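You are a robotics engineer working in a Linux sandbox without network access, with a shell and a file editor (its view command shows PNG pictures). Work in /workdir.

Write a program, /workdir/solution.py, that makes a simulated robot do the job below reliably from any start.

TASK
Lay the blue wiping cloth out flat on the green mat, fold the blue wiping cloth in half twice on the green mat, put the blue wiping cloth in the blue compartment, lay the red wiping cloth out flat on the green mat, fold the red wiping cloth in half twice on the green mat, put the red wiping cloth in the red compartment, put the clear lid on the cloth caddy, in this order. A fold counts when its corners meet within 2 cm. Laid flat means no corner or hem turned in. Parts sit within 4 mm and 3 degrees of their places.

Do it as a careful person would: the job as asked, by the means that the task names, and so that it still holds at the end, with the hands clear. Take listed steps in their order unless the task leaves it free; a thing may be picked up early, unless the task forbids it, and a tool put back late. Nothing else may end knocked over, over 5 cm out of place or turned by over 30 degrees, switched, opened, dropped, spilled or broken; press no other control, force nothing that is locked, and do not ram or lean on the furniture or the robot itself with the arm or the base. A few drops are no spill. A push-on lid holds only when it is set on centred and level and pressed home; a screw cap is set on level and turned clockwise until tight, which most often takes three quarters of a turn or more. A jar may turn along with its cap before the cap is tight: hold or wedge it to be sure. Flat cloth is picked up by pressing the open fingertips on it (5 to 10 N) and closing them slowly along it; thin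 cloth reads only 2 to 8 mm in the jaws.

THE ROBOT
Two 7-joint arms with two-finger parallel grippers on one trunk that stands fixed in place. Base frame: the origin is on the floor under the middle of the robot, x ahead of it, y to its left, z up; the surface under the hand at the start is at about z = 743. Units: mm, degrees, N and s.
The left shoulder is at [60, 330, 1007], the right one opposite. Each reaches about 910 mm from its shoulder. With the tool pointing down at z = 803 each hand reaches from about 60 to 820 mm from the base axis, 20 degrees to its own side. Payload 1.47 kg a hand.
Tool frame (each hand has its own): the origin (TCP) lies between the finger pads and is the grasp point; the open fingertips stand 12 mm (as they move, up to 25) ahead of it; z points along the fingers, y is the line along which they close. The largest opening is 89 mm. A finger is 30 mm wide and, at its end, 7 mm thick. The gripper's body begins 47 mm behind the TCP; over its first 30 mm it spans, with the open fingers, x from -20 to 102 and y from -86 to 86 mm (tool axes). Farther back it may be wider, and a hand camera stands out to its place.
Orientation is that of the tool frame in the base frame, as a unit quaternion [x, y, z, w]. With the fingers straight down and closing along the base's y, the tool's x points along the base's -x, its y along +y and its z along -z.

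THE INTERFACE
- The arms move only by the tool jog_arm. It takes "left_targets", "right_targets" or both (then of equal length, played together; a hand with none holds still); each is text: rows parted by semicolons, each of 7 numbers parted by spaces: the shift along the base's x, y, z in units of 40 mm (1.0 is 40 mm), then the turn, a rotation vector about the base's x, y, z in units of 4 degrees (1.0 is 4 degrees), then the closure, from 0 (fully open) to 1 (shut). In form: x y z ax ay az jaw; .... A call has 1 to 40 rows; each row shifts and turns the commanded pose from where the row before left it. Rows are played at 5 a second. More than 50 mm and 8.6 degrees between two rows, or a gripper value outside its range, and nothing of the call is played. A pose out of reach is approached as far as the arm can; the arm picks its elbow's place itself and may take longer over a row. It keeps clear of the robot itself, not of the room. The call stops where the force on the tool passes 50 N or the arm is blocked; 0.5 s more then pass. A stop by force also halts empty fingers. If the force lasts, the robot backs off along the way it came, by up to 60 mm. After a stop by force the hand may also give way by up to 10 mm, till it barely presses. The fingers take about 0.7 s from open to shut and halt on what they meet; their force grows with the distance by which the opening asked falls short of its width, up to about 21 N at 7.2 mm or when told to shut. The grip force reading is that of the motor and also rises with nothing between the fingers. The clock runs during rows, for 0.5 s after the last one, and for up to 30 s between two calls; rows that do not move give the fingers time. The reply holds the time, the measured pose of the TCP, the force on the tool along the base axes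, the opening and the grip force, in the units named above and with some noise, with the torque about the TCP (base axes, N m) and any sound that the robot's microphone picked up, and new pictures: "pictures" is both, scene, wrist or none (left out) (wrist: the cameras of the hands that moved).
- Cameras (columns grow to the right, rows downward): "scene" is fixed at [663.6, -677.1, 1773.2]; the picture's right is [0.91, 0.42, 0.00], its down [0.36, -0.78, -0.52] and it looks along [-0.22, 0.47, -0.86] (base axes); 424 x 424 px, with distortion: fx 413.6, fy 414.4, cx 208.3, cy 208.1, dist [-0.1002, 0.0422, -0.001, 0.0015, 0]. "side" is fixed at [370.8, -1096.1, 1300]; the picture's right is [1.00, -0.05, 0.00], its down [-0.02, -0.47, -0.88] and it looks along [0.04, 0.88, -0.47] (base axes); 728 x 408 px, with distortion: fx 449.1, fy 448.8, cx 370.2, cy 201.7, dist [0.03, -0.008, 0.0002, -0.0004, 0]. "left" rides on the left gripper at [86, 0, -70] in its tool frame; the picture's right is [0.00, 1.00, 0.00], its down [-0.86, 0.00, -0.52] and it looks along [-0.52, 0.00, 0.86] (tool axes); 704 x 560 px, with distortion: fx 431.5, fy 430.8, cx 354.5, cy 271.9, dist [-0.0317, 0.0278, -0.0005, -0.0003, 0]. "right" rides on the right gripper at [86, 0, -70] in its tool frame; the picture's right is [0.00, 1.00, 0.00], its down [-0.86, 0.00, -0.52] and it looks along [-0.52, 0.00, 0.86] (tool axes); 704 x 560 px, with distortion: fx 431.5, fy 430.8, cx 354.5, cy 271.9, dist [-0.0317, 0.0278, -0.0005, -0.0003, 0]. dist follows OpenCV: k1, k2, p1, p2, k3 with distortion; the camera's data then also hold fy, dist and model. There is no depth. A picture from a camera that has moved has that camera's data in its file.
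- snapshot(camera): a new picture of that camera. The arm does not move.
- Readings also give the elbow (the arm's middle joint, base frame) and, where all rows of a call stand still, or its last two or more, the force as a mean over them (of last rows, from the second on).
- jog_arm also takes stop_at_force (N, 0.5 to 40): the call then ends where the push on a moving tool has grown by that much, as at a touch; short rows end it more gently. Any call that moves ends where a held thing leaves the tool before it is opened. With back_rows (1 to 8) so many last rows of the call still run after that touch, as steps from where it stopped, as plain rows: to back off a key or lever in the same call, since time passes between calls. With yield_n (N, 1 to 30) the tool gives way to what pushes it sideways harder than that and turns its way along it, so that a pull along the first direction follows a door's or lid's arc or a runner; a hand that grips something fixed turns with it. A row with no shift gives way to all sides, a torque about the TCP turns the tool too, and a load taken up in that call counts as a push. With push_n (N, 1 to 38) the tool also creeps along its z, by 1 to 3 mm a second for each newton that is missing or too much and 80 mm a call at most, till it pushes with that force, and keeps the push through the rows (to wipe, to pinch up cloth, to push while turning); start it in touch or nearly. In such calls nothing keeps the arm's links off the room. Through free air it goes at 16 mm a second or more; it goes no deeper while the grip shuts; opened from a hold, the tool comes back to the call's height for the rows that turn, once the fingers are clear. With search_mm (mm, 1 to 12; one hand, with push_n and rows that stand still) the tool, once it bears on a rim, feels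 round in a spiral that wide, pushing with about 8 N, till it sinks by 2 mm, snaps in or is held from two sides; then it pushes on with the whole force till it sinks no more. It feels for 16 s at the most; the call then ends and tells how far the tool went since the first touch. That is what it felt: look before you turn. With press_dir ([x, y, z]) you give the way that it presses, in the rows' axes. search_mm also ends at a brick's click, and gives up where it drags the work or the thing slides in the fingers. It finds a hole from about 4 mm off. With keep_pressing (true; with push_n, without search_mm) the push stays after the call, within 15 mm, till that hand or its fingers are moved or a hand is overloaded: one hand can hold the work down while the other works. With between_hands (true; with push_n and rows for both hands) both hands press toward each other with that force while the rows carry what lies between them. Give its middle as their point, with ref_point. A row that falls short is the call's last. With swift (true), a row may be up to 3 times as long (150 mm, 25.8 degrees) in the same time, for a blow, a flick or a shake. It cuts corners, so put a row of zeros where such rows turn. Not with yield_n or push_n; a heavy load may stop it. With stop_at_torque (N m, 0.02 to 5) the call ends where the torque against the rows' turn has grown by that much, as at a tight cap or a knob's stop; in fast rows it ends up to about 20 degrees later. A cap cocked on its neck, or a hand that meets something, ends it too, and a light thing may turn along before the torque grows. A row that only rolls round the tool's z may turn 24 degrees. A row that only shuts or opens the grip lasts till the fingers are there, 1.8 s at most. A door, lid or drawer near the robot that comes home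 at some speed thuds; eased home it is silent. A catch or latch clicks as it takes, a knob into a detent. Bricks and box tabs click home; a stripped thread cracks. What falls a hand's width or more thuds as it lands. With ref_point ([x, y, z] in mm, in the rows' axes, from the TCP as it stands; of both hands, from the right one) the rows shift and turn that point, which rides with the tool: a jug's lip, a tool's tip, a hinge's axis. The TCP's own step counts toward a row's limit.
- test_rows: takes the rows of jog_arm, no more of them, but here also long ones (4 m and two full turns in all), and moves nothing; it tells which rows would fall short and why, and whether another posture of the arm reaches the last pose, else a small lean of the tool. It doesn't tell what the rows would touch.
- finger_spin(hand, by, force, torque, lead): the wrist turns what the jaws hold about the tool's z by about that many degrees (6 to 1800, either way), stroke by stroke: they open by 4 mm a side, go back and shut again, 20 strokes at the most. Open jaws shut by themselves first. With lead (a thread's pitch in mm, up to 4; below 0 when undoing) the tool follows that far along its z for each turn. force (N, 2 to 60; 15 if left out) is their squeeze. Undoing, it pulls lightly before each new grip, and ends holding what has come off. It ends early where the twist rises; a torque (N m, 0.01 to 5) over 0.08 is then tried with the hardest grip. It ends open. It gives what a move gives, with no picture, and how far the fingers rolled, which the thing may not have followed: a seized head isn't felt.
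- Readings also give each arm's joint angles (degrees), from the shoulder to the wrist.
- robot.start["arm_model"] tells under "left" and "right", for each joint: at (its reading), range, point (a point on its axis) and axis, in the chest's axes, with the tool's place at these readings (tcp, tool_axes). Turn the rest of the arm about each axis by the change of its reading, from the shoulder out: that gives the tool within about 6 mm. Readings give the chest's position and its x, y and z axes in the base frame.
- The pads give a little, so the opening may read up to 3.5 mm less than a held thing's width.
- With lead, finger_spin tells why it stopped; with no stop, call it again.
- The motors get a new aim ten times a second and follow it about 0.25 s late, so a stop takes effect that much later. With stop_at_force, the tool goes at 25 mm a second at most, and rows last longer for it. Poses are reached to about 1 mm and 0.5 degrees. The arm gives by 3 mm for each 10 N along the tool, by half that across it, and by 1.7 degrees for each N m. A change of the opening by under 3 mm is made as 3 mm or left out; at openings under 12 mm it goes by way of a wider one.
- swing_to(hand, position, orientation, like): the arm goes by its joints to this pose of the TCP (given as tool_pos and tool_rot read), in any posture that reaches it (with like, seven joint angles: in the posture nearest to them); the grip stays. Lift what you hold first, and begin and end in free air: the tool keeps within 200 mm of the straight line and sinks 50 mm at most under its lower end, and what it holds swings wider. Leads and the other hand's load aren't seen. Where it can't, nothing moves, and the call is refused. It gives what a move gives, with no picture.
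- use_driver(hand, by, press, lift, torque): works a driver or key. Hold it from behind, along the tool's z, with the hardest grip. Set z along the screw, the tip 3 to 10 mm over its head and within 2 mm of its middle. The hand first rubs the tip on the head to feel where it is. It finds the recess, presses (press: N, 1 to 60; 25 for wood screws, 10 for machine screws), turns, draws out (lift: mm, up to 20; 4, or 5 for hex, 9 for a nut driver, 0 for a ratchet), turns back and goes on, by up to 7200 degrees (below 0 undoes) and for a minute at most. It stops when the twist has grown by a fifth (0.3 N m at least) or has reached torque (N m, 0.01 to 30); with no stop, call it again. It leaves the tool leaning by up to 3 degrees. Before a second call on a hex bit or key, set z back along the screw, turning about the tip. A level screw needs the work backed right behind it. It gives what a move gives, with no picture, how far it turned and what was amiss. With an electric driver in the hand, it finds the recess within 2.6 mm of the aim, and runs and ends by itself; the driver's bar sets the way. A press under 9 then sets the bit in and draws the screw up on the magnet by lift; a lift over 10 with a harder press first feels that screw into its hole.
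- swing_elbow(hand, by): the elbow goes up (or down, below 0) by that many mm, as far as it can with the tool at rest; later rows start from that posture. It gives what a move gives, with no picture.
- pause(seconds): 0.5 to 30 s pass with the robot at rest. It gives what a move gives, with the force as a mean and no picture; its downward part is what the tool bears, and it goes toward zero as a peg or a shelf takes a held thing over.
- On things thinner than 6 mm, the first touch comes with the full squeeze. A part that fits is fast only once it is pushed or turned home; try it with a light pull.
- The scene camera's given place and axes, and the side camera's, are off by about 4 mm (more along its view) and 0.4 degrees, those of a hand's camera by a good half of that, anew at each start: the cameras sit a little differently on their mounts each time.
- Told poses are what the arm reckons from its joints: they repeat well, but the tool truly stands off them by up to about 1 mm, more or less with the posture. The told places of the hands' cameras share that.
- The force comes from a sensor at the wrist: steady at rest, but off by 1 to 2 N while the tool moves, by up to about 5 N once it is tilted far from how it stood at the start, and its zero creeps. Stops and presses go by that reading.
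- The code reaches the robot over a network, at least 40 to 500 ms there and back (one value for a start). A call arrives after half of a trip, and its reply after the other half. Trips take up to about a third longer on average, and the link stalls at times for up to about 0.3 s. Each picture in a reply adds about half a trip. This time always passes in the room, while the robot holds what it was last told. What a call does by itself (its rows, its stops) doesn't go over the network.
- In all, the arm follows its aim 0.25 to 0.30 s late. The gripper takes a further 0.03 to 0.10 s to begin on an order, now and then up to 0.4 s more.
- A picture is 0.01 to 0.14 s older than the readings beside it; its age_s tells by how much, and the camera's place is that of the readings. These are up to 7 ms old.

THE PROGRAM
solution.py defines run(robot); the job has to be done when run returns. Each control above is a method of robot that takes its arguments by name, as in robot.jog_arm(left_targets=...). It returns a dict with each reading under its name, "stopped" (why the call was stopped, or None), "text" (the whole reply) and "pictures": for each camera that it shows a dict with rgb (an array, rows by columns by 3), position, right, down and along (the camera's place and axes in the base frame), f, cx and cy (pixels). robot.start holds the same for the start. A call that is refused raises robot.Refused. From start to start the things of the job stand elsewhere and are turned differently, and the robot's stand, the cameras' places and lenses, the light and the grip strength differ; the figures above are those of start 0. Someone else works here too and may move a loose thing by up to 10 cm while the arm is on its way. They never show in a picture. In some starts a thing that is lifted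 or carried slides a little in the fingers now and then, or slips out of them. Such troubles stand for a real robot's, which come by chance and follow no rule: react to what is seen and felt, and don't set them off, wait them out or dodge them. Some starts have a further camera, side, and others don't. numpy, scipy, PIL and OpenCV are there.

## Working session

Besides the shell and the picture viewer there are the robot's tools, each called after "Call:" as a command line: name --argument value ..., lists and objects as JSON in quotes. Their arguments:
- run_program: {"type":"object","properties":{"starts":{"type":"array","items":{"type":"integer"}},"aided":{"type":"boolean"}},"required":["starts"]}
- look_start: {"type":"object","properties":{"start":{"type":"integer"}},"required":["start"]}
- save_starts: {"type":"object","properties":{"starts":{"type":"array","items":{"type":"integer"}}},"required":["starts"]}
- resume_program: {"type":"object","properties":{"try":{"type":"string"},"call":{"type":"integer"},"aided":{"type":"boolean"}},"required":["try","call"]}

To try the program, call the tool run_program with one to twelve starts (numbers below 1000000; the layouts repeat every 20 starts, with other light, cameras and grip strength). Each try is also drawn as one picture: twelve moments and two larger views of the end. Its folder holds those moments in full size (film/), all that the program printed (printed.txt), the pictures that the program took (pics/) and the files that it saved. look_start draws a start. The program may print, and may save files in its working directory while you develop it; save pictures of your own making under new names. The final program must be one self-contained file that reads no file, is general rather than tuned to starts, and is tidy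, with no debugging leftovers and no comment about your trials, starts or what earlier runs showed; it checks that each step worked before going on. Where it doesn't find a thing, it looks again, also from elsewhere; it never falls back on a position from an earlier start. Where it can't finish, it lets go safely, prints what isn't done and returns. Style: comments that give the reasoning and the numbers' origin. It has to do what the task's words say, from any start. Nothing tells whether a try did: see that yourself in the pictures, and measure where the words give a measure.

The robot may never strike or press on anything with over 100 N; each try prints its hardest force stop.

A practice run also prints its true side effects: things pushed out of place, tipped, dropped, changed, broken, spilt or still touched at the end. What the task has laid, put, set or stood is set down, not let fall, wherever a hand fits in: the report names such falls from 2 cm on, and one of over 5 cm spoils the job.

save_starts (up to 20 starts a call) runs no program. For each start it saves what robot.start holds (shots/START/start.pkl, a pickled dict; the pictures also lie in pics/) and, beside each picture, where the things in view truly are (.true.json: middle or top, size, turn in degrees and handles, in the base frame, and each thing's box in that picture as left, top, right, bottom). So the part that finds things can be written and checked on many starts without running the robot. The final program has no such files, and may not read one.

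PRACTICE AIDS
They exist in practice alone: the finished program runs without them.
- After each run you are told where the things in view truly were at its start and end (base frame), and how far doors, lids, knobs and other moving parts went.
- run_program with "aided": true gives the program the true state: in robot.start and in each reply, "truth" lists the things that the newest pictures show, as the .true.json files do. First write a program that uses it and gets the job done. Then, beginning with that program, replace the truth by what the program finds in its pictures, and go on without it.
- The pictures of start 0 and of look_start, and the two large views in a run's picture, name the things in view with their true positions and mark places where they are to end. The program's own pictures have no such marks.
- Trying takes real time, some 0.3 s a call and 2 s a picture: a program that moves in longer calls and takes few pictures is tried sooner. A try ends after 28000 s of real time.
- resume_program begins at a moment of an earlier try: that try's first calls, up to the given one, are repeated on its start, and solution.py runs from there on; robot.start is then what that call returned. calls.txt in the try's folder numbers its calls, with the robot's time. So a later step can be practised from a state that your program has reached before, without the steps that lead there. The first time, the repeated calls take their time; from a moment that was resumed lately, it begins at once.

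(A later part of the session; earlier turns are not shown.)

```bash
cd /workdir && cat src/b_vision.py
```

```text
# ---------------------------------------------------------------- vision

SIDE = 274.0        # a cloth's side, measured on one that lies flat
SEEN = SIDE + 7     # the same in an outline, which takes in some blur and shadow
CELL = SIDE / 4     # its white stripes part it into 4 by 4 squares
STRIPE = 5.4        # their width; each square has one along two of its sides


def project(shot, points):
    """Pixels of base-frame points; points that the lens model cannot place get -9."""
    d = np.asarray(points, float) - shot["position"]
    depth = d @ shot["along"]
    x, y = d @ shot["right"] / np.maximum(depth, 1), d @ shot["down"] / np.maximum(depth, 1)
    k1, k2, p1, p2, k3 = shot.get("dist", np.zeros(5))
    r = x * x + y * y
    gain = 1 + r * (k1 + r * (k2 + r * k3))
    u = shot["cx"] + shot["f"] * (x * gain + 2 * p1 * x * y + p2 * (r + 2 * x * x))
    v = shot["cy"] + shot.get("fy", shot["f"]) * (y * gain + p1 * (r + 2 * y * y) + 2 * p2 * x * y)
    return np.where(((depth < 1) | (r > 1.6))[..., None], -9.0, np.stack([u, v], -1))


def rays(shot, pixels):
    """Base-frame directions of pixels."""
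    lens = np.array([[shot["f"], 0, shot["cx"]], [0, shot.get("fy", shot["f"]), shot["cy"]], [0, 0, 1]])
    flat = cv2.undistortPoints(np.asarray(pixels, float).reshape(-1, 1, 2), lens,
                               np.asarray(shot.get("dist", np.zeros(5)), float))[:, 0]
    return shot["along"] + flat[:, :1] * shot["right"] + flat[:, 1:] * shot["down"]


def finger_mask(shot):
    """The part of a hand camera's picture that its own fingers cover."""
    mask = np.zeros(shot["rgb"].shape[:2], np.uint8)
    if "hand" in shot:
        tip, axes, opening = shot["hand"]
        end = 2 - tip_shortfall(opening)
        for side in (1, -1):
            # 30 mm wide, and thicker toward the knuckle than the 7 mm at the end.
            box = [[x, side * (opening / 2 + y), z] for x in (-17, 17)
                   for y, z in ((-2, end), (10, end), (-2, -62), (34, -62), (18, end - 25))]
            d = (tip + np.array(box) @ axes.T) - shot["position"]
            pixels = np.stack([d @ shot["right"], d @ shot["down"]], 1) / (d @ shot["along"])[:, None]
            pixels = pixels * shot["f"] + [shot["cx"], shot["cy"]]
            cv2.fillConvexPoly(mask, cv2.convexHull(pixels.astype(np.int32)), 1)
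    return mask


def colour_mask(rgb, colour):
    """Ratios of the channels, so that shade and exposure drop out."""
    r, g, b = (cv2.GaussianBlur(rgb.astype(np.float32), (0, 0), 0.7) + 2).transpose(2, 0, 1)
    if colour == "blue":
        return (b > 1.4 * r) & (b > 1.13 * g) & (b > 28)
    if colour == "red":
        # Green no higher than a little over blue keeps orange things out.
        return (r > 1.6 * g) & (r > 1.5 * b) & (g < 1.6 * b) & (r > 32)
    return (g > 1.25 * r) & (g > 1.08 * b) & (g > 20)


def disc(size):
    return cv2.getStructuringElement(cv2.MORPH_ELLIPSE, (size, size))


class TopView:
    """A picture laid onto a plane (level, or rising along y by `tilt`), a pixel a mm, indexed [x, y]."""

    def __init__(self, shot, centre, half=(330, 380), z=MAT_Z + 1.5, tilt=0.0):
        self.shot = shot
        self.origin = np.round(np.asarray(centre, float) - half)
        x, y = np.meshgrid(*(self.origin[i] + np.arange(2 * half[i]) for i in (0, 1)), indexing="ij")
        run, rise = np.multiply.outer(heading(tilt), y - centre[1])
        pixels = project(shot, np.stack([x, centre[1] + run, z + rise], -1)).astype(np.float32)
        self.rgb = cv2.remap(shot["rgb"], pixels, None, cv2.INTER_LINEAR)
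        free = 1 - finger_mask(shot)
        free[:1], free[-1:], free[:, :1], free[:, -1:] = 0, 0, 0, 0
        self.seen = cv2.remap(free, pixels, None, cv2.INTER_NEAREST)
        self.seen[:1], self.seen[-1:], self.seen[:, :1], self.seen[:, -1:] = 0, 0, 0, 0
        # Stripes and hems are near grey, the cloth between them is not.
        smooth = cv2.GaussianBlur(self.rgb.astype(np.float32), (0, 0), 0.8) + 2
        self.greyness = smooth.min(2) / smooth.max(2)

    def sample(self, layer, points):
        index = np.moveaxis(np.asarray(points, float) - self.origin, -1, 0)
        return map_coordinates(layer.astype(np.float32), index, order=1)

    def patches(self, mask, least=1500):
        """The connected parts of a mask with their holes filled, largest first."""
        mask = cv2.morphologyEx(mask.astype(np.uint8) & self.seen, cv2.MORPH_OPEN, disc(3))
        mask = cv2.morphologyEx(mask, cv2.MORPH_CLOSE, disc(11))  # bridges the 5 mm stripes
        found = cv2.findContours(mask, cv2.RETR_EXTERNAL, cv2.CHAIN_APPROX_NONE)[0]
        found = sorted((c for c in found if cv2.contourArea(c) >= least), key=cv2.contourArea)
        return [Patch(self, c) for c in found[::-1]]

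    def cloths(self, colour):
        body = colour_mask(self.rgb, colour)
        green = colour_mask(self.rgb, "green")
        # A pale hem shows only against the mat: it is what lies between the two colours.
        near = [cv2.dilate(m.astype(np.uint8), disc(13)) > 0 for m in (body, green)]
        table = cv2.morphologyEx((~body & ~green).astype(np.uint8), cv2.MORPH_OPEN, disc(13)) > 0
        return self.patches(body | (near[0] & near[1] & ~green & ~table))


class Patch:
    """An outline in a top view. It runs anticlockwise, so the inside is on its left."""

    def __init__(self, view, contour):
        self.view = view
        self.mask = np.zeros(view.seen.shape, np.uint8)
        cv2.drawContours(self.mask, [contour], -1, 1, -1)
        self.area = float(self.mask.sum())
        self.centre = np.argwhere(self.mask).mean(0) + view.origin
        points = contour[:, 0, ::-1].astype(float) + view.origin
        if np.sum(points[:, 0] * np.roll(points[:, 1], -1) - points[:, 1] * np.roll(points[:, 0], -1)) < 0:
            points = points[::-1]
        # Smoothed over the pixel steps, with a point each millimetre.
        points = sum(np.roll(points, k, 0) for k in range(-2, 3)) / 5
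        run = np.concatenate([[0], np.cumsum(np.linalg.norm(np.diff(points, axis=0), axis=1))])
        self.outline = np.stack([np.interp(np.arange(run[-1]), run, points[:, i]) for i in (0, 1)], 1)
        self.hidden = view.sample(cv2.erode(view.seen, disc(9)), self.outline) < 0.5
        self.whole = self.hidden.sum() < 12

    def box(self):
        """Smallest rectangle round it: centre, the axis nearest to x, size along and across that."""
        centre, size, angle = cv2.minAreaRect(self.outline.astype(np.float32))
        axis, size = np.array([np.cos(np.radians(angle)), np.sin(np.radians(angle))]), np.array(size)
        if abs(axis[0]) < abs(axis[1]):
            axis, size = across(axis), size[::-1]
        return np.array(centre), axis * np.sign(axis[0]), size

    def square(self):
        """Corners of a four-sided patch, where its sides meet: near left, far left, far right, near right."""
        centre, axis, size = self.box()
        local = (self.outline - centre) @ np.stack([axis, across(axis)], 1) / (size / 2)
        sides = []
        for k, sign in ((0, -1), (1, 1), (0, 1), (1, -1)):
            points = self.outline[(sign * local[:, k] > 0.6) & (abs(local[:, 1 - k]) < 0.8)]
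            sides.append(fit_line(points)[:2] if len(points) > 10 else
                         (centre + sign * size[k] / 2 * (axis, across(axis))[k], (across(axis), axis)[k]))
        return np.array([crossing(*sides[k], *sides[(k + 1) % 4]) for k in range(4)])

    def measures(self):
        """Sides (left, far, right, near), the most that a corner is cut off, the deepest dent."""
        ends = self.square()
        sides = np.roll(ends, -1, 0) - ends
        cut = max(np.linalg.norm(self.outline - end, axis=1).min() for end in ends)
        depth = np.min([abs((self.outline - end) @ across(unit(side))) for end, side in zip(ends, sides)], 0)
        return np.linalg.norm(sides, axis=1), float(cut), float(depth.max())

    def stripe(self, point, along):
        """The middle of the stripe that runs `along` within 20 mm of the point."""
        aside, run = np.arange(-20, 20.1, 0.5), np.arange(-14.0, 15.0, 2.0)
        points = point + aside[:, None, None] * across(along) + run[:, None] * along
        grey = np.median(self.view.sample(self.view.greyness, points), 1)
        peak = np.clip(grey - (np.median(grey) + grey.max()) / 2, 1e-9, None)
        return point + peak @ aside / peak.sum() * across(along)

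    def wide_hem(self, way):
        """Of the hems toward `way` and away from it, one is a full stripe wide: the way to that one."""
        offset, whites = self.outline - self.centre, []
        between = abs(offset @ across(way)) < 0.35 * np.ptp(offset @ across(way))
        for side in (way, -way):
            edge = self.outline[between & (offset @ side > 0)]
            grey = self.view.sample(self.view.greyness, edge - np.arange(-1.0, 11.0)[:, None, None] * side)
            whites.append(np.median(np.clip(grey - grey[-1], 0, None).sum(0)))
        return way if whites[0] > whites[1] else -way

    def halfway(self, point, along):
        """The cloth's middle line near the point: the edge of the middle stripe toward the wide hem."""
        return self.stripe(point, along) + STRIPE / 2 * self.wide_hem(across(along))

    def stretch(self, first, last):
        return self.outline[np.arange(first, last, 1 if last > first else -1) % len(self.outline)]

    def first_stripe(self, start, along, inward):
        """How far along an edge the first stripe crosses it, or None."""
        far, deep = np.arange(12.0, CELL + 22), np.arange(9.0, 34.0, 3.0)
        points = start + far[:, None, None] * along + deep[:, None] * inward
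        inside = self.view.sample(cv2.erode(self.mask, disc(7)), points) > 0.9
        grey = self.view.sample(self.view.greyness, points)
        if inside.sum() < 60:
            return None
        rise = np.where(inside, grey - np.percentile(grey[inside], 30), 0)
        hits = [far[np.argmax(line > 0.17)] + 2 for line in rise.T if (line > 0.17).any()]
        return float(np.median(hits)) if len(hits) > len(deep) / 2 else None

    def corners(self):
        """The outline's sharp outward bends."""
        ahead, behind = (np.roll(self.outline, k, 0) - self.outline for k in (-22, 22))
        angle = np.degrees(np.arctan2(ahead[:, 0] * behind[:, 1] - ahead[:, 1] * behind[:, 0],
                                      (ahead * behind).sum(1))) % 360
        least = np.min([np.roll(angle, k) for k in range(-20, 21)], 0)
        return [Corner(self, i) for i in np.flatnonzero((angle == least) & (angle < 135))
                if not self.hidden[i]]

    def hems(self):
        """Long straight runs of the outline from an own corner: (doubt, first end, last end)."""
        corners, found = self.corners(), []
        for corner in corners:
            for sense in (1, -1) if corner.doubt < 5.5 else ():
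                points = self.stretch(corner.index, corner.index + sense * int(SEEN + 25))
                hidden = self.hidden[(corner.index + sense * np.arange(len(points))) % len(self.hidden)]
                run = 0
                for k in range(60, len(points), 4):
                    bow = abs((points[:k] - points[0]) @ across(unit(points[k] - points[0]))).max()
                    bend = unit(points[k] - points[k - 12]) @ unit(points[k] - points[0])
                    if bow > 16 or bend < 0.8 or hidden[k]:
                        break
                    run = k
                end, doubt = points[run], 7.0
                for other in corners:
                    if length(other.place - points[run]) < 14:
                        end, doubt = other.place, min(other.doubt, 7.0)
                missing = SEEN - length(end - corner.place)
                if -14 < missing < 75:
                    found.append((corner.doubt + doubt + abs(missing) / 7, *(corner.place, end)[::sense]))
        return found

    def foothold(self, wish, ridge, opening, room=24):
        """The place nearest to `wish` where both open fingertips stand on the cloth."""
        shifts = np.mgrid[-room:room + 1:2, -room:room + 1:2].reshape(2, -1).T
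        shifts = shifts[np.argsort(np.linalg.norm(shifts, axis=1))]
        cover = []
        for side in (1, -1):
            sole = [u * ridge + side * (opening / 2 + v) * across(ridge)
                    for u in np.linspace(-14, 14, 8) for v in (1, 4, 7)]
            cover.append(self.view.sample(self.mask, wish + shifts[:, None] + np.array(sole)).mean(1))
        cover = np.minimum(*cover)
        return wish + shifts[np.argmax(cover >= min(0.85, cover.max()))]


def fit_line(points):
    """Middle, direction (first to last) and scatter of points."""
    middle = points.mean(0)
    way = np.linalg.svd(points - middle, full_matrices=False)[2][0]
    return middle, way * np.sign(way @ (points[-1] - points[0])), float(np.std((points - middle) @ across(way)))


def crossing(a, way_a, b, way_b):
    return a + way_a * np.linalg.lstsq(np.stack([way_a, -way_b], 1), b - a, rcond=None)[0][0]


class Corner:
    """A bend of a cloth's outline, and how much it looks like one of the cloth's own corners."""

    def __init__(self, patch, index):
        self.index = index
        self.place = patch.outline[index]
        (a, self.ahead, rough_a), (b, self.behind, rough_b) = (
            fit_line(patch.stretch(index + 6 * s, index + 48 * s)) for s in (1, -1))
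        self.angle = np.degrees(np.arccos(np.clip(self.ahead @ self.behind, -1, 1)))
        self.inward = unit(self.ahead + self.behind)
        self.blunt = 0.0
        if 40 < self.angle < 140:
            meet = crossing(a, self.ahead, b, self.behind)
            self.blunt = length(meet - self.place)
            if self.blunt < 8:
                self.place = meet
        # An own corner is square and straight, and its two stripes lie one cell in.
        self.stripes = (patch.first_stripe(self.place, self.ahead, across(self.ahead)),
                        patch.first_stripe(self.place, self.behind, -across(self.behind)))
        self.doubt = (abs(self.angle - 90) / 12 + (rough_a + rough_b) / 2 + max(0.0, self.blunt - 3) / 3
                      + sum(1.5 if s is None else min(abs(s - CELL) / 10, 3.0) for s in self.stripes))


LID = np.array([366.0, 184.0])  # the lid and the caddy's rim, measured in top views
RIM_Z = TABLE_Z + 50            # this and the lid's heights were measured by touch
SEAT_Z = RIM_Z - 7              # the lid stands on a 7 mm lip, which goes down inside the rim
PLATE = 10.0                    # the lid's top over the foot of that lip
KNOB = 30.0                     # the middle of its knob's head over the same; it is as wide


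def fit_rim(view, centre, turns, search):
    """Centre and turn of the lid-sized rectangle with the sharpest edges near a guess."""
    light = np.log(view.rgb.astype(np.float32).mean(2) + 8)
    seen, best = cv2.erode(view.seen, disc(9)), (-1.0, centre, 0.0)
    for turn in turns:
        axes, score, middle = (heading(turn), across(heading(turn))), 1.0, np.array(centre, float)
        for k, (out, along) in enumerate((axes, axes[::-1])):
            # Both edges are searched a little farther than `search`, as the size is known to 2 mm.
            deep = np.arange(-search - 3, search + 3.5, 0.5)
            run = np.linspace(-0.4, 0.4, 40) * LID[1 - k]
            edges = []
            for side in (1, -1):
                points = centre + (side * LID[k] / 2 + deep)[:, None, None] * out + run[:, None] * along
                step = view.sample(light, points + out) - view.sample(light, points - out)
                edges.append(abs(np.median(step * view.sample(seen, points), 1)))
            pairs = np.sqrt(np.outer(*edges)) * (abs(deep[:, None] - deep) <= 3)
            i, j = np.unravel_index(pairs.argmax(), pairs.shape)
            score, middle = score * np.sqrt(pairs[i, j]), middle + (deep[i] + deep[j]) / 2 * out
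        best = max(best, (score, middle, float(turn)), key=lambda b: b[0])
    return best[1], best[2], best[0]


def knobs_in(view):
    """Places that look like the lid's knob: 30 mm wide with a dark outline (its top may shine)."""
    light = np.log(view.rgb.astype(np.float32).max(2) + 40)
    radius = np.hypot(*np.mgrid[-30:31, -30:31])
    sector = np.degrees(np.arctan2(*np.mgrid[-30:31, -30:31])) % 360 // 45

    def mean(layer, k, low, high):
        part = ((sector == k) & (radius > low) & (radius < high)).astype(np.float32)
        return cv2.filter2D(layer, -1, part / part.sum())

    # The outline has to show all the way round, which rules out edges and corners of dark things.
    darkest = cv2.erode(light, disc(5))
    contrast = np.min([mean(light, k, 21, 27) - mean(darkest, k, 12, 15) for k in range(8)], 0)
    contrast *= cv2.erode(view.seen, disc(55))
    peaks = np.argwhere((contrast == cv2.dilate(contrast, disc(41))) & (contrast > 0.42))  # a knob has 0.6 or more
    ways, reach = np.stack([heading(a) for a in range(0, 360, 10)]), np.arange(11.0, 20.0, 0.25)
    for peak in sorted(peaks, key=lambda p: -contrast[tuple(p)])[:3]:
        place = peak + view.origin
        for _ in range(2):
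            rise = np.gradient(view.sample(light, place + reach[:, None, None] * ways), axis=0)
            place = place + 2 * (reach[rise.argmax(0)] @ ways) / len(ways)
        yield place, contrast[tuple(peak)]


def caddy_in(shot, near):
    """Centre and turn of the open caddy, or None."""
    view = TopView(shot, near, (330, 260), RIM_Z)
    floors = [view.patches(colour_mask(view.rgb, colour), 12000) for colour in ("blue", "red")]
    pairs = [(a.box()[0], b.box()[0]) for a in floors[0] for b in floors[1] if 130 < length(a.centre - b.centre) < 200]
    if not pairs:
        return None
    blue, red = pairs[0]
    turn = (np.degrees(np.arctan2(*(red - blue)[::-1])) + 90) % 180 - 90
    # The floors lie deeper than the rim, so they seem nearer to the camera's foot than they are.
    eye = shot["position"]
    centre = eye[:2] + ((blue + red) / 2 - eye[:2]) * (eye[2] - MAT_Z) / (eye[2] - RIM_Z)
    centre, turn, _ = fit_rim(view, centre, turn + np.arange(-5, 5.1, 0.25), 7)
    return np.array([*centre, turn])


def lid_in(shot, near):
    """Centre, turn and tilt of the lid: on the table, on the caddy, or leaning on it; or None."""
    best = (0.02, None)  # in log light its edges step by 0.1 or more, the knob's outline by 0.6
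    # Leaning on the caddy's long wall, it is tilted by 16 degrees at least and 33 at most.
    for foot, tilt in ((TABLE_Z, 0), (SEAT_Z + 3, 0), *((TABLE_Z + 92 * heading(t)[1], t) for t in (18, 24, 30))):
        upright, back = heading(tilt)
        for knob, contrast in knobs_in(TopView(shot, near, (250, 220), foot + KNOB * upright)):
            centre = knob + [0, (KNOB - PLATE) * back]
            view = TopView(shot, centre, (220, 220), foot + PLATE * upright, tilt)
            turn = fit_rim(view, centre, np.arange(-45, 45, 1.5), 5)[1]
            turn, sharpness = fit_rim(view, centre, turn + np.arange(-1.5, 1.6, 0.25), 5)[1:]
            best = max(best, (sharpness * contrast, np.array([*centre, turn, tilt])), key=lambda b: b[0])
    return best[1]
```

```bash
cd /workdir && cat dev/log.py dev/t7.py dev/f1.py dev/f2.py dev/unf.py dev/show.py dev/dry.py dev/mock.py dev/mk.sh
```

```text
# ---- dev logging (not part of the final program)
import pickle, time, traceback, builtins
def print(*a, **k):
    with open('log.txt', 'a') as f: builtins.print(*a, **k, file=f)
LOG = dict(n=0, t0=time.time(), colour='blue')
def _thing(arms, name):
    return next((t for t in (arms.reading.get('truth') or []) if t['name'] == name), None)
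def _cloth(arms):
    return _thing(arms, LOG['colour'] + ' wiping cloth')
def say(arms, *a):
    t = _cloth(arms)
    print('%3.0fs' % arms.reading['time_s'], *a, *([] if t is None or 'own_corners' not in t else [' '.join('%d,%d,%d' % (k[0], k[1], k[2] - 743) for k in t['own_corners']), t.get('lies_open')]))
_picture = Arms.picture
def picture(self, camera):
    shot = _picture(self, camera); LOG['n'] += 1
    pickle.dump((shot, _cloth(self), {h: self.tip(h) for h in HANDS}, LOG['colour'], self.reading.get('truth')), open('k_%02d.pkl' % LOG['n'], 'wb'))
    say(self, 'pic', LOG['n'], camera)
    return shot
Arms.picture = picture
_pinch = Handling.pinch
def pinch(self, holds, *a, **k):
    LOG['pinch'] = holds
    pickle.dump(holds, open('p_%02d.pkl' % LOG['n'], 'wb'))
    try: _pinch(self, holds, *a, **k)
    finally: print('     pinch', *['%s %s y%.0f w%.1f' % (h[0], np.round(v[0]).astype(int).tolist(), v[1], self.arms.width(h)) for h, v in holds.items()], 'F', LOG.get('F'))
Handling.pinch = pinch
_touch = Handling.touch
def touch(self, holds, *a, **k):
    r = _touch(self, holds, *a, **k); LOG['F'] = [(float(self.arms.force(h)[2]), round(float(self.arms.tip(h)[2]) - 743, 1)) for h in holds]; return r
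Handling.touch = touch

def fail():
    print(''.join(traceback.format_exc().splitlines(True)[-4:]), end='')

_init = Arms.__init__
def init(self, robot):
    class R:
        def __getattr__(_, name):
            f = getattr(robot, name)
            if name not in ('jog_arm', 'swing_elbow'): return f
            def g(**k):
                t = time.time(); r = f(**k)
                open('times.txt', 'a').write('%s %.1f sim %.1f real %.1f %s\n' % (name, r['time_s'], r['time_s'] - self.reading['time_s'], time.time() - t, r['stopped'] or ''))
                return r
            return g
    _init(self, R())
Arms.__init__ = init
print('clock', time.strftime('%H:%M:%S'))

def shape(tag, cloth):
    q = cloth.square()
    print('     %s box %s area %.3f short %s' % (tag, cloth.box()[2].round(), cloth.area / SIDE ** 2, [int(np.linalg.norm(cloth.outline - k, axis=1).min()) for k in q]))

import os, random, itertools
def own(arms):
    t = _cloth(arms)
    return None if t is None or 'own_corners' not in t else np.array(t['own_corners'], float)
def pairs(arms):
    "lower minus upper, for the best pairing"
    k = own(arms)
    if k is None: return []
    best = min((((0, 1), (2, 3)), ((0, 3), (1, 2))), key=lambda q: sum(length(k[a] - k[b]) for a, b in q))
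    best = sorted(best, key=lambda ab: -k[list(ab), 1].mean())
    return [(k[a] - k[b]) * (1 if k[a][2] < k[b][2] else -1) for a, b in best]
def spread(arms):
    k = own(arms)
    return 999 if k is None else max(length(a - b) for a, b in itertools.combinations(k, 2))
def meas(c):
    s, cut, dent = c.measures()
    return 'sides %s cut %.0f dent %.0f area %.3f at %s %+.0f' % (s.round().astype(int).tolist(), cut, dent, c.area / SEEN ** 2, c.centre.round().astype(int).tolist(), np.degrees(np.arcsin(c.box()[1][1])))
def traced(cls, name, after=None):
    f = getattr(cls, name)
    def g(self, *a, **k):
        if after is None: say(self.arms, '>>', name)
        r = f(self, *a, **k)
        if after: after(self, name, r)
        return r
    setattr(cls, name, g)
for n in ('unfurl', 'smooth', 'fold_first', 'fold_second', 'stow', 'recover'): traced(Job, n)
traced(Job, 'find_cloth', lambda s, n, r: print('     seen', meas(r)))
traced(Job, 'lay_by_hem', lambda s, n, r: say(s.arms, '<< lay_by_hem'))
traced(Job, 'hem_holds', lambda s, n, r: print('     hem way', r[1]))
def _tips(s): return ' '.join('%s(%d,%d,%d)w%.1f' % (h[0], *(s.arms.tip(h) - [0, 0, 743]), s.arms.width(h)) for h in HANDS if s.arms.pose[h][6] == 0)
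_lay = Handling.lay
def lay(self, *a, **k):
    say(self.arms, '   hang', _tips(self)); _lay(self, *a, **k); say(self.arms, '   laid', _tips(self))
Handling.lay = lay
_move = Arms.move
class Late(BaseException): pass
def move(self, ways, *a, **k):
    if time.time() - LOG['t0'] > LOG.get('cap', 1e9): raise Late
    try: return _move(self, ways, *a, **k)
    except FellShort:
        print('SHORT', {h: (ints(np.atleast_2d(w)[-1]), ints(self.pose[h]), ints(self.reading[h + '_joint angles'])) for h, w in ways.items()}, [ints(self.reading[h + '_elbow']) for h in HANDS]); raise
Arms.move = move
def vary(**choices):
    V.update({k: random.choice(v) for k, v in choices.items()})
    return ' '.join('%s=%g' % (k, V[k]) for k in choices)
def ints(v): return np.round(v).astype(int).tolist()

import json
REC = {}
def rec(kind, **k):
    with open('rec.jsonl', 'a') as f: f.write(json.dumps(dict(kind=kind, **k), default=lambda o: np.round(o, 1).tolist()) + '\n')
def snap(arms, tag):
    REC[tag] = dict(k=own(arms), tips={h: [*arms.tip(h), arms.width(h)] for h in HANDS if arms.pose[h][6] == 0}, t=arms.reading['time_s'], open=(_cloth(arms) or {}).get('lies_open'))
def lay(self, hands, way, points, land=2.0, step=28.0, back=12.0):
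    arms, way = self.arms, np.asarray(way, float)
    say(arms, '   hang', _tips(self)); snap(arms, 'hang'); REC['pinch'] = LOG['pinch']; REC['F'] = LOG['F']
    end = points[-1][0]; at = {h: arms.pose[h].copy() for h in hands}
    go = lambda pts: arms.move({h: [changed(at[h], (*(u * way), 0), z=MAT_Z + z) for u, z in pts] for h in hands}, step)
    rest = [(end - back / 3, 22), (end - back * 2 / 3, max(16, land + 4)), (end - back, land + 2), (end - back, land)]
    if LOG.get('split'):
        go(points); snap(arms, 'ramp'); go(rest)
    else: go(points + rest)
    self.check_holds(hands); say(arms, '   laid', _tips(self)); snap(arms, 'laid')
Handling.lay = lay
_corners = Patch.corners
def corners(self):
    found = _corners(self); k = own(LOG['arms'])
    if k is not None and self.area < OPEN:
        for c in found: c.doubt += 7 * (np.linalg.norm(k[:, :2] - c.place, axis=1).min() > 14)
    return found
Patch.corners = corners
def is_flat(self, cloth):
    sides, cut, dent = cloth.measures()
    return cloth.whole and self.on_mat(cloth) and sides.min() > SEEN - 34 and cut < 12 and dent < 14 and LOG.get('hemmed')
Job.is_flat = is_flat
_lbh = Job.lay_by_hem
def lay_by_hem(self, holds, way):
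    v = vary(spread=[0, 3, 3, 6, 6], draw=[0, 10, 20]); REC.clear(); snap(self.arms, 'before')
    _lbh(self, holds, way); snap(self.arms, 'after'); LOG['hemmed'] = True
    rec('hem', V=V, way=way, pic=LOG['n'] + 1, **REC); print('H', v, REC['after']['open'])
Job.lay_by_hem = lay_by_hem
_unwind = Arms.unwind
def unwind(self, hand):
    q, t = ints(self.reading[hand + '_joint angles']), self.reading['time_s']; _unwind(self, hand)
    print('UNWIND', hand, q, ints(self.reading[hand + '_joint angles']), '%.1f s' % (self.reading['time_s'] - t), ints(self.pose[hand]), self.reading['stopped'])
Arms.unwind = unwind
def trial(job, kind, f, cloth, c):
    REC.clear(); snap(job.arms, 'before'); n = LOG['n']; LOG['split'] = True
    try: f(cloth)
    finally: LOG['split'] = False
    snap(job.arms, 'after'); job.places[c] = own(job.arms)[:, :2].mean(0) * 0 + job.mat; cloth = job.find_cloth(c)
    rec(kind, V=V, pic0=n, pic=LOG['n'], q={h: job.arms.reading[h + '_joint angles'] for h in HANDS}, **REC)
    return cloth
GRIPS = [(60, 2, 12, 0), (60, -8, 12, 0), (50, 6, 12, 7), (75, 2, 12, 0), (44, 2, 14, 0), (64, 8, 12, 6)]
def grip():
    V.update(zip(('w', 'out', 'press', 'roll'), random.choice(GRIPS)))
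    return ' '.join('%s=%g' % (k, V[k]) for k in ('w', 'out', 'press', 'roll'))
def run(robot):
    job = Job(robot); arms = LOG['arms'] = job.arms; random.seed(os.urandom(8)); print(os.getcwd())
    LOG['cap'] = 2500
    job.find_mat(); print('mat', job.mat.round(1), _thing(arms, 'green mat'), arms.camera_error)
    try:
      for c in ('blue', 'red'):
        LOG['colour'] = c; done = 0
        while True:
            try:
                LOG['hemmed'] = False
                cloth = job.lay_flat(c); say(arms, 'FLAT', (cloth.square().mean(0) - own(arms)[:, :2].mean(0)).round(1))
                v = vary(lean=[0, 20, 35], shallow=[3, 5], taut=[0, 3], step=[24], back=[0], bias=[-5, -2.5, 0, 0, 2.5], w1=[36, 45], land=[4, 12])
                cloth = trial(job, 'f1', job.fold_first, cloth, c); done += 1
                p = pairs(arms); print('R1', v, [ints(q) for q in p], meas(cloth))
                if max(map(length, p)) > 19: continue
                v = vary(hands=[1, 2], lean=[0, 25], shallow=[3, 5], w=[45, 60], press=[10], taut=[2], bias=[0, 4, 8], land=[4, 10])
                cloth = trial(job, 'f2', job.fold_second, cloth, c)
                print('R2', v, '%.0f' % spread(arms), ints(own(arms) - own(arms).mean(0)), meas(cloth))
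                for _ in range(2):
                    if spread(arms) > 50: break
                    v = grip() + ' ' + vary(lean=[0, 25], shallow=[4], land=[6])
                    cloth = trial(job, 'relay', job.relay, cloth, c)
                    print('RR', v, '%.0f' % spread(arms), ints(own(arms) - own(arms).mean(0)), meas(cloth))
                if spread(arms) > 60: continue
                v = grip(); REC.clear(); snap(arms, 'before'); n = LOG['n']
                place = job.find_compartment(c)
                job.stow(cloth, place); job.look('right', place, 330.0); snap(arms, 'after')
                rec('stow', V=V, pic0=n, pic=LOG['n'], place=place, **REC)
                print('R3', v, '%.0f' % spread(arms), ints(own(arms) - own(arms).mean(0)), ints(place))
                for h in HANDS: arms.unwind(h)
                break
            except Trouble:
                fail()
                try: job.recover()
                except Exception: fail(); raise Late
            except Exception:
                fail(); raise Late
    except Late: print('LATE')
    print('real %.0f' % (time.time() - LOG['t0']))
import sys,re,glob,numpy as np
def corners(l):
    m=re.findall(r'(?<![\(\d,-])(-?\d+),(-?\d+),(-?\d+)(?![\d\)])',l)
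    return np.array(m[-4:],float)
for f in sorted(glob.glob('/workdir/runs/%s_*/log.txt'%sys.argv[1])):
    L=open(f).read().splitlines()
    for i,l in enumerate(L):
        if '>> fold_first' in l:
            k0=corners(l); c=k0.mean(0)
            names=[('F' if p[0]>c[0] else 'N')+('L' if p[1]>c[1] else 'R') for p in k0]
            o=[names.index(n) for n in ('NL','FL','NR','FR')]
            r=next((x for x in L[i:i+9] if x.startswith('R1')),None)
            if r is None: continue
            print(f.split('/')[-2], r[:60])
            print('   flat', k0[o].astype(int).tolist(), 'mid L %.0f R %.0f'%((k0[o[0],0]+k0[o[1],0])/2,(k0[o[2],0]+k0[o[3],0])/2), L[i+1].strip()[:90])
            for x in L[i+2:i+5]:
                if 'hang' in x or 'laid' in x or 'pic' in x:
                    k=corners(x)[o]
                    print('   ',x.split()[1], re.findall(r'[lr]\(.*?\)w[\d.]+',x), k.astype(int).tolist(), 'top-bottom L', (k[0]-k[1]).astype(int), 'R', (k[2]-k[3]).astype(int))
import sys,re,glob,numpy as np
def corners(l):
    m=re.findall(r'(?<![\(\d,-])(-?\d+),(-?\d+),(-?\d+)(?![\d\)])',l)
    return np.array(m[-4:],float)
for f in sorted(glob.glob('/workdir/runs/%s_*/log.txt'%sys.argv[1])):
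    L=open(f).read().splitlines()
    for i,l in enumerate(L):
        if '>> fold_first' in l:
            k0=corners(l); c=k0.mean(0)
            names=[('F' if p[0]>c[0] else 'N')+('L' if p[1]>c[1] else 'R') for p in k0]
            o=[names.index(n) for n in ('NR','FR','FL','NL')]
        if '>> fold_second' in l:
            k0=corners(l)[o]
            r=next((x for x in L[i:i+12] if x.startswith('R2')),None)
            if r is None: continue
            print(f.split('/')[-2], r[:60])
            print('   strip', k0.astype(int).tolist(), 'mid top %.0f bottom %.0f'%((k0[0,1]+k0[3,1])/2,(k0[1,1]+k0[2,1])/2), L[i+1].strip()[:90])
            for x in L[i+2:i+9]:
                if 'hang' in x or 'laid' in x or 'pic' in x:
                    k=corners(x)[o]
                    print('   ',x.split()[1:3], re.findall(r'[lr]\(.*?\)w[\d.]+',x), k.astype(int).tolist(), 'rel', (k-k.mean(0))[:,:2].round().astype(int).tolist())
import sys,re,glob,numpy as np
for f in sorted(glob.glob('/workdir/runs/%s_*/log.txt'%sys.argv[1])):
    L=open(f).read().splitlines(); out=None; last=0
    for l in L:
        m=re.search(r'pic (\d+)',l)
        if m: last=int(m.group(1))
        if '>> unfurl' in l: out=[f.split('/')[-2][4:], l.split()[0], 'k%d'%last, l.split()[-1]]; continue
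        if out is None: continue
        if 'pinch' in l:
            out.append('| k%d '%last+re.search(r'pinch (\w)',l).group(1)+' w'+re.search(r' w([\d.]+)',l).group(1)+' F'+re.search(r'F \[\(([\d.]+)',l).group(1))
        if ' hang l' in l and len(re.findall(r'[lr]\(',l))==1:
            z=float(re.search(r'l\(-?\d+,-?\d+,(\d+)',l).group(1)); out.append('z%d'%z)
        if l.startswith('span'): out.append(l)
        if 'Trouble:' in l: out.append('TROUBLE '+l.split(':')[1][:30]); print(*out); out=None; continue
        if 'seen' in l: out.append('=> '+re.search(r'area ([\d.]+)',l).group(1)); print(*out); out=None
import sys, pickle, glob, os
exec(''.join(open(f).read() for f in sorted(glob.glob('/workdir/src/*.py'))))
ims = []; sz = int(sys.argv[2]); R = int(os.environ.get('R', 230))
for f in sys.argv[3:]:
    shot, t, tips, col, _ = pickle.load(open(f, 'rb'))
    if shot['along'][2] > -0.8:
        im = cv2.resize(shot['rgb'][:, 72:632, ::-1], (sz, sz), interpolation=cv2.INTER_AREA)
    else:
        c = shot['position'][:2] + shot['along'][:2] * (743 - shot['position'][2]) / shot['along'][2]
        v = TopView(shot, c); Ps = v.cloths(col)
        P = min(Ps, key=lambda p: length(p.centre - c)) if Ps else None
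        if P is not None: c = (P.outline.min(0) + P.outline.max(0)) / 2
        v = TopView(shot, c, (R, R)); Ps = v.cloths(col)
        im = v.rgb[:, :, ::-1].copy(); im[v.seen == 0] //= 3
        px = lambda p: (int(round(p[1] - v.origin[1])), int(round(p[0] - v.origin[0])))
        if t and 'own_corners' in t:
            for k in t['own_corners']: cv2.circle(im, px(k), 7, (0, 255, 255), 1)
        if Ps and not os.environ.get('PLAIN'):
            P = min(Ps, key=lambda p: length(p.centre - c))
            for k in P.corners(): cv2.putText(im, '%.1f' % k.doubt, px(k.place - 22 * k.inward + [4, -12]), 0, 0.6, (0, 0, 0), 2)
        g = f.replace('k_', 'p_')
        if os.path.exists(g):
            for h, (xy, yaw) in pickle.load(open(g, 'rb')).items():
                r = np.array([np.cos(np.radians(yaw)), np.sin(np.radians(yaw))])
                for s in (1, -1): cv2.line(im, px(xy + s * 21 * across(r) - 15 * r), px(xy + s * 21 * across(r) + 15 * r), (255, 0, 255), 3)
        im = cv2.resize(im, (sz, sz), interpolation=cv2.INTER_AREA)
    cv2.putText(im, f.split('/')[-2].replace('_start', ' s') + ' ' + f[-6:-4] + (' %.2f' % t['lies_open'] if t and 'lies_open' in t else ''), (4, 14), 0, 0.45, (0, 255, 255), 1)
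    ims.append(im)
cols = int(sys.argv[1])
while len(ims) % cols: ims.append(np.zeros_like(ims[0]))
cv2.imwrite('/workdir/t.png', np.vstack([np.hstack(ims[i:i + cols]) for i in range(0, len(ims), cols)]))
import sys, glob, pickle, traceback, os
sys.path.insert(0, '/workdir/dev'); from mock import Mock
exec(''.join(open(f).read() for f in sorted(glob.glob('/workdir/src/*.py'))))
if os.environ.get('DEV'):
    os.makedirs('/tmp/dry', exist_ok=True); sys.argv[2:] = [os.path.abspath(f) for f in sys.argv[2:]]
    _src = ''.join(open(f).read() for f in os.environ['DEV'].split()); os.chdir('/tmp/dry'); _print = print; exec(_src); _dprint = print
import builtins
def load(f):
    shot, t, tips, col, T = pickle.load(open(f, 'rb'))
    rob = Mock(); rob.r['truth'] = rob.start['truth'] = T; job = Job(rob); rob.shot = shot
    if os.environ.get('DEV'): LOG['arms'] = job.arms; LOG['colour'] = col
    s = f.split('_start')[1].split('/')[0]
    import json
    job.mat = np.array(next(x for x in json.load(open('/workdir/shots/%d/pics/000_scene.true.json' % (int(s) % 20)))['things'] if x['name'] == 'green mat')['top'][:2])
    job.mat_size = np.array([380., 350]); job.middle = job.mat + [-12.0, np.clip(-0.1 * job.mat[1], -8, 8)]
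    job.look('right', job.mat)
    return job, job.cloth_in(TopView(shot, job.mat), col), t
if __name__ == '__main__':
  for f in sys.argv[2:]:
    job, cloth, t = load(f)
    try:
        t0 = job.arms.reading['time_s']
        exec(sys.argv[1]); builtins.print(f[-24:], 'ok %.0fs' % (job.arms.reading['time_s'] - t0))
    except Exception: builtins.print(f[-24:], ''.join(traceback.format_exc().splitlines(True)[-4:]))
"""Offline stand-in: integrates rows, has a floor, hands out stored pictures."""
import pickle, glob, numpy as np
from scipy.spatial.transform import Rotation as Ro
class Mock:
    class Refused(Exception): pass
    def __init__(s, start=0):
        s.start = pickle.load(open('/workdir/shots/%d/start.pkl' % start, 'rb')); s.r = {k: v for k, v in s.start.items() if k != 'pictures'}
        s.p = {h: np.array(s.r[h + '_tool_pos']) for h in ('left', 'right')}; s.R = {h: Ro.from_quat(s.r[h + '_tool_rot']) for h in s.p}
        s.yaw = dict.fromkeys(s.p, 0.0); s.shot = None; s.floor = 745.0
    def jog_arm(s, **k):
        n = 0
        for h in s.p:
            if h + '_targets' not in k: continue
            rows = np.array([[float(v) for v in r.split()] for r in k[h + '_targets'].split(';')]); n = len(rows)
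            assert n <= 40 and np.isfinite(rows).all()
            for r in rows:
                assert np.linalg.norm(r[:3]) * 40 <= 50 and 0 <= r[6] <= 1 and (np.linalg.norm(r[3:6]) * 4 <= 8.6 or not r[:5].any()), r
                s.p[h] = s.p[h] + r[:3] * 40; s.R[h] = Ro.from_rotvec(r[3:6] * 4, degrees=True) * s.R[h]; s.yaw[h] += r[5] * 4
            w = max(89 * (1 - rows[-1][6]), 2.0); A = s.R[h].as_matrix()
            tip = s.p[h][2] + A[2, 2] * (np.sqrt(55 ** 2 - (w / 2 - 9) ** 2) - 30) - 15 * abs(A[2, 0])
            f = max(0, s.floor - tip) / 0.33
            s.r.update({h + '_tool_pos': list(s.p[h] + [0, 0, f * 0.33]), h + '_tool_rot': list(s.R[h].as_quat()), h + '_grip_width': w, h + '_contact_force': [0, 0, f],
                        h + '_joint angles': [0] * 6 + [(1 if h == 'left' else -1) * s.yaw[h] - 135]})
        s.r['time_s'] += 0.2 * n + 0.7
        return dict(s.r, stopped=None)
    def swing_elbow(s, **k): return dict(s.r, stopped=None)
    pause = swing_elbow
    def snapshot(s, camera): return dict(s.r, pictures={camera: s.shot})
    def swing_to(s, hand, position, orientation, like):
        s.p[hand] = np.array(position); s.R[hand] = Ro.from_quat(orientation); s.yaw[hand] = 0.0
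        s.r.update({hand + '_tool_pos': list(position), hand + '_tool_rot': list(orientation), hand + '_joint angles': list(like)})
        return dict(s.r, stopped=None)
#!/bin/bash
cd /workdir; cat src/*.py "$@" > solution.py; python3 -m py_compile solution.py
```

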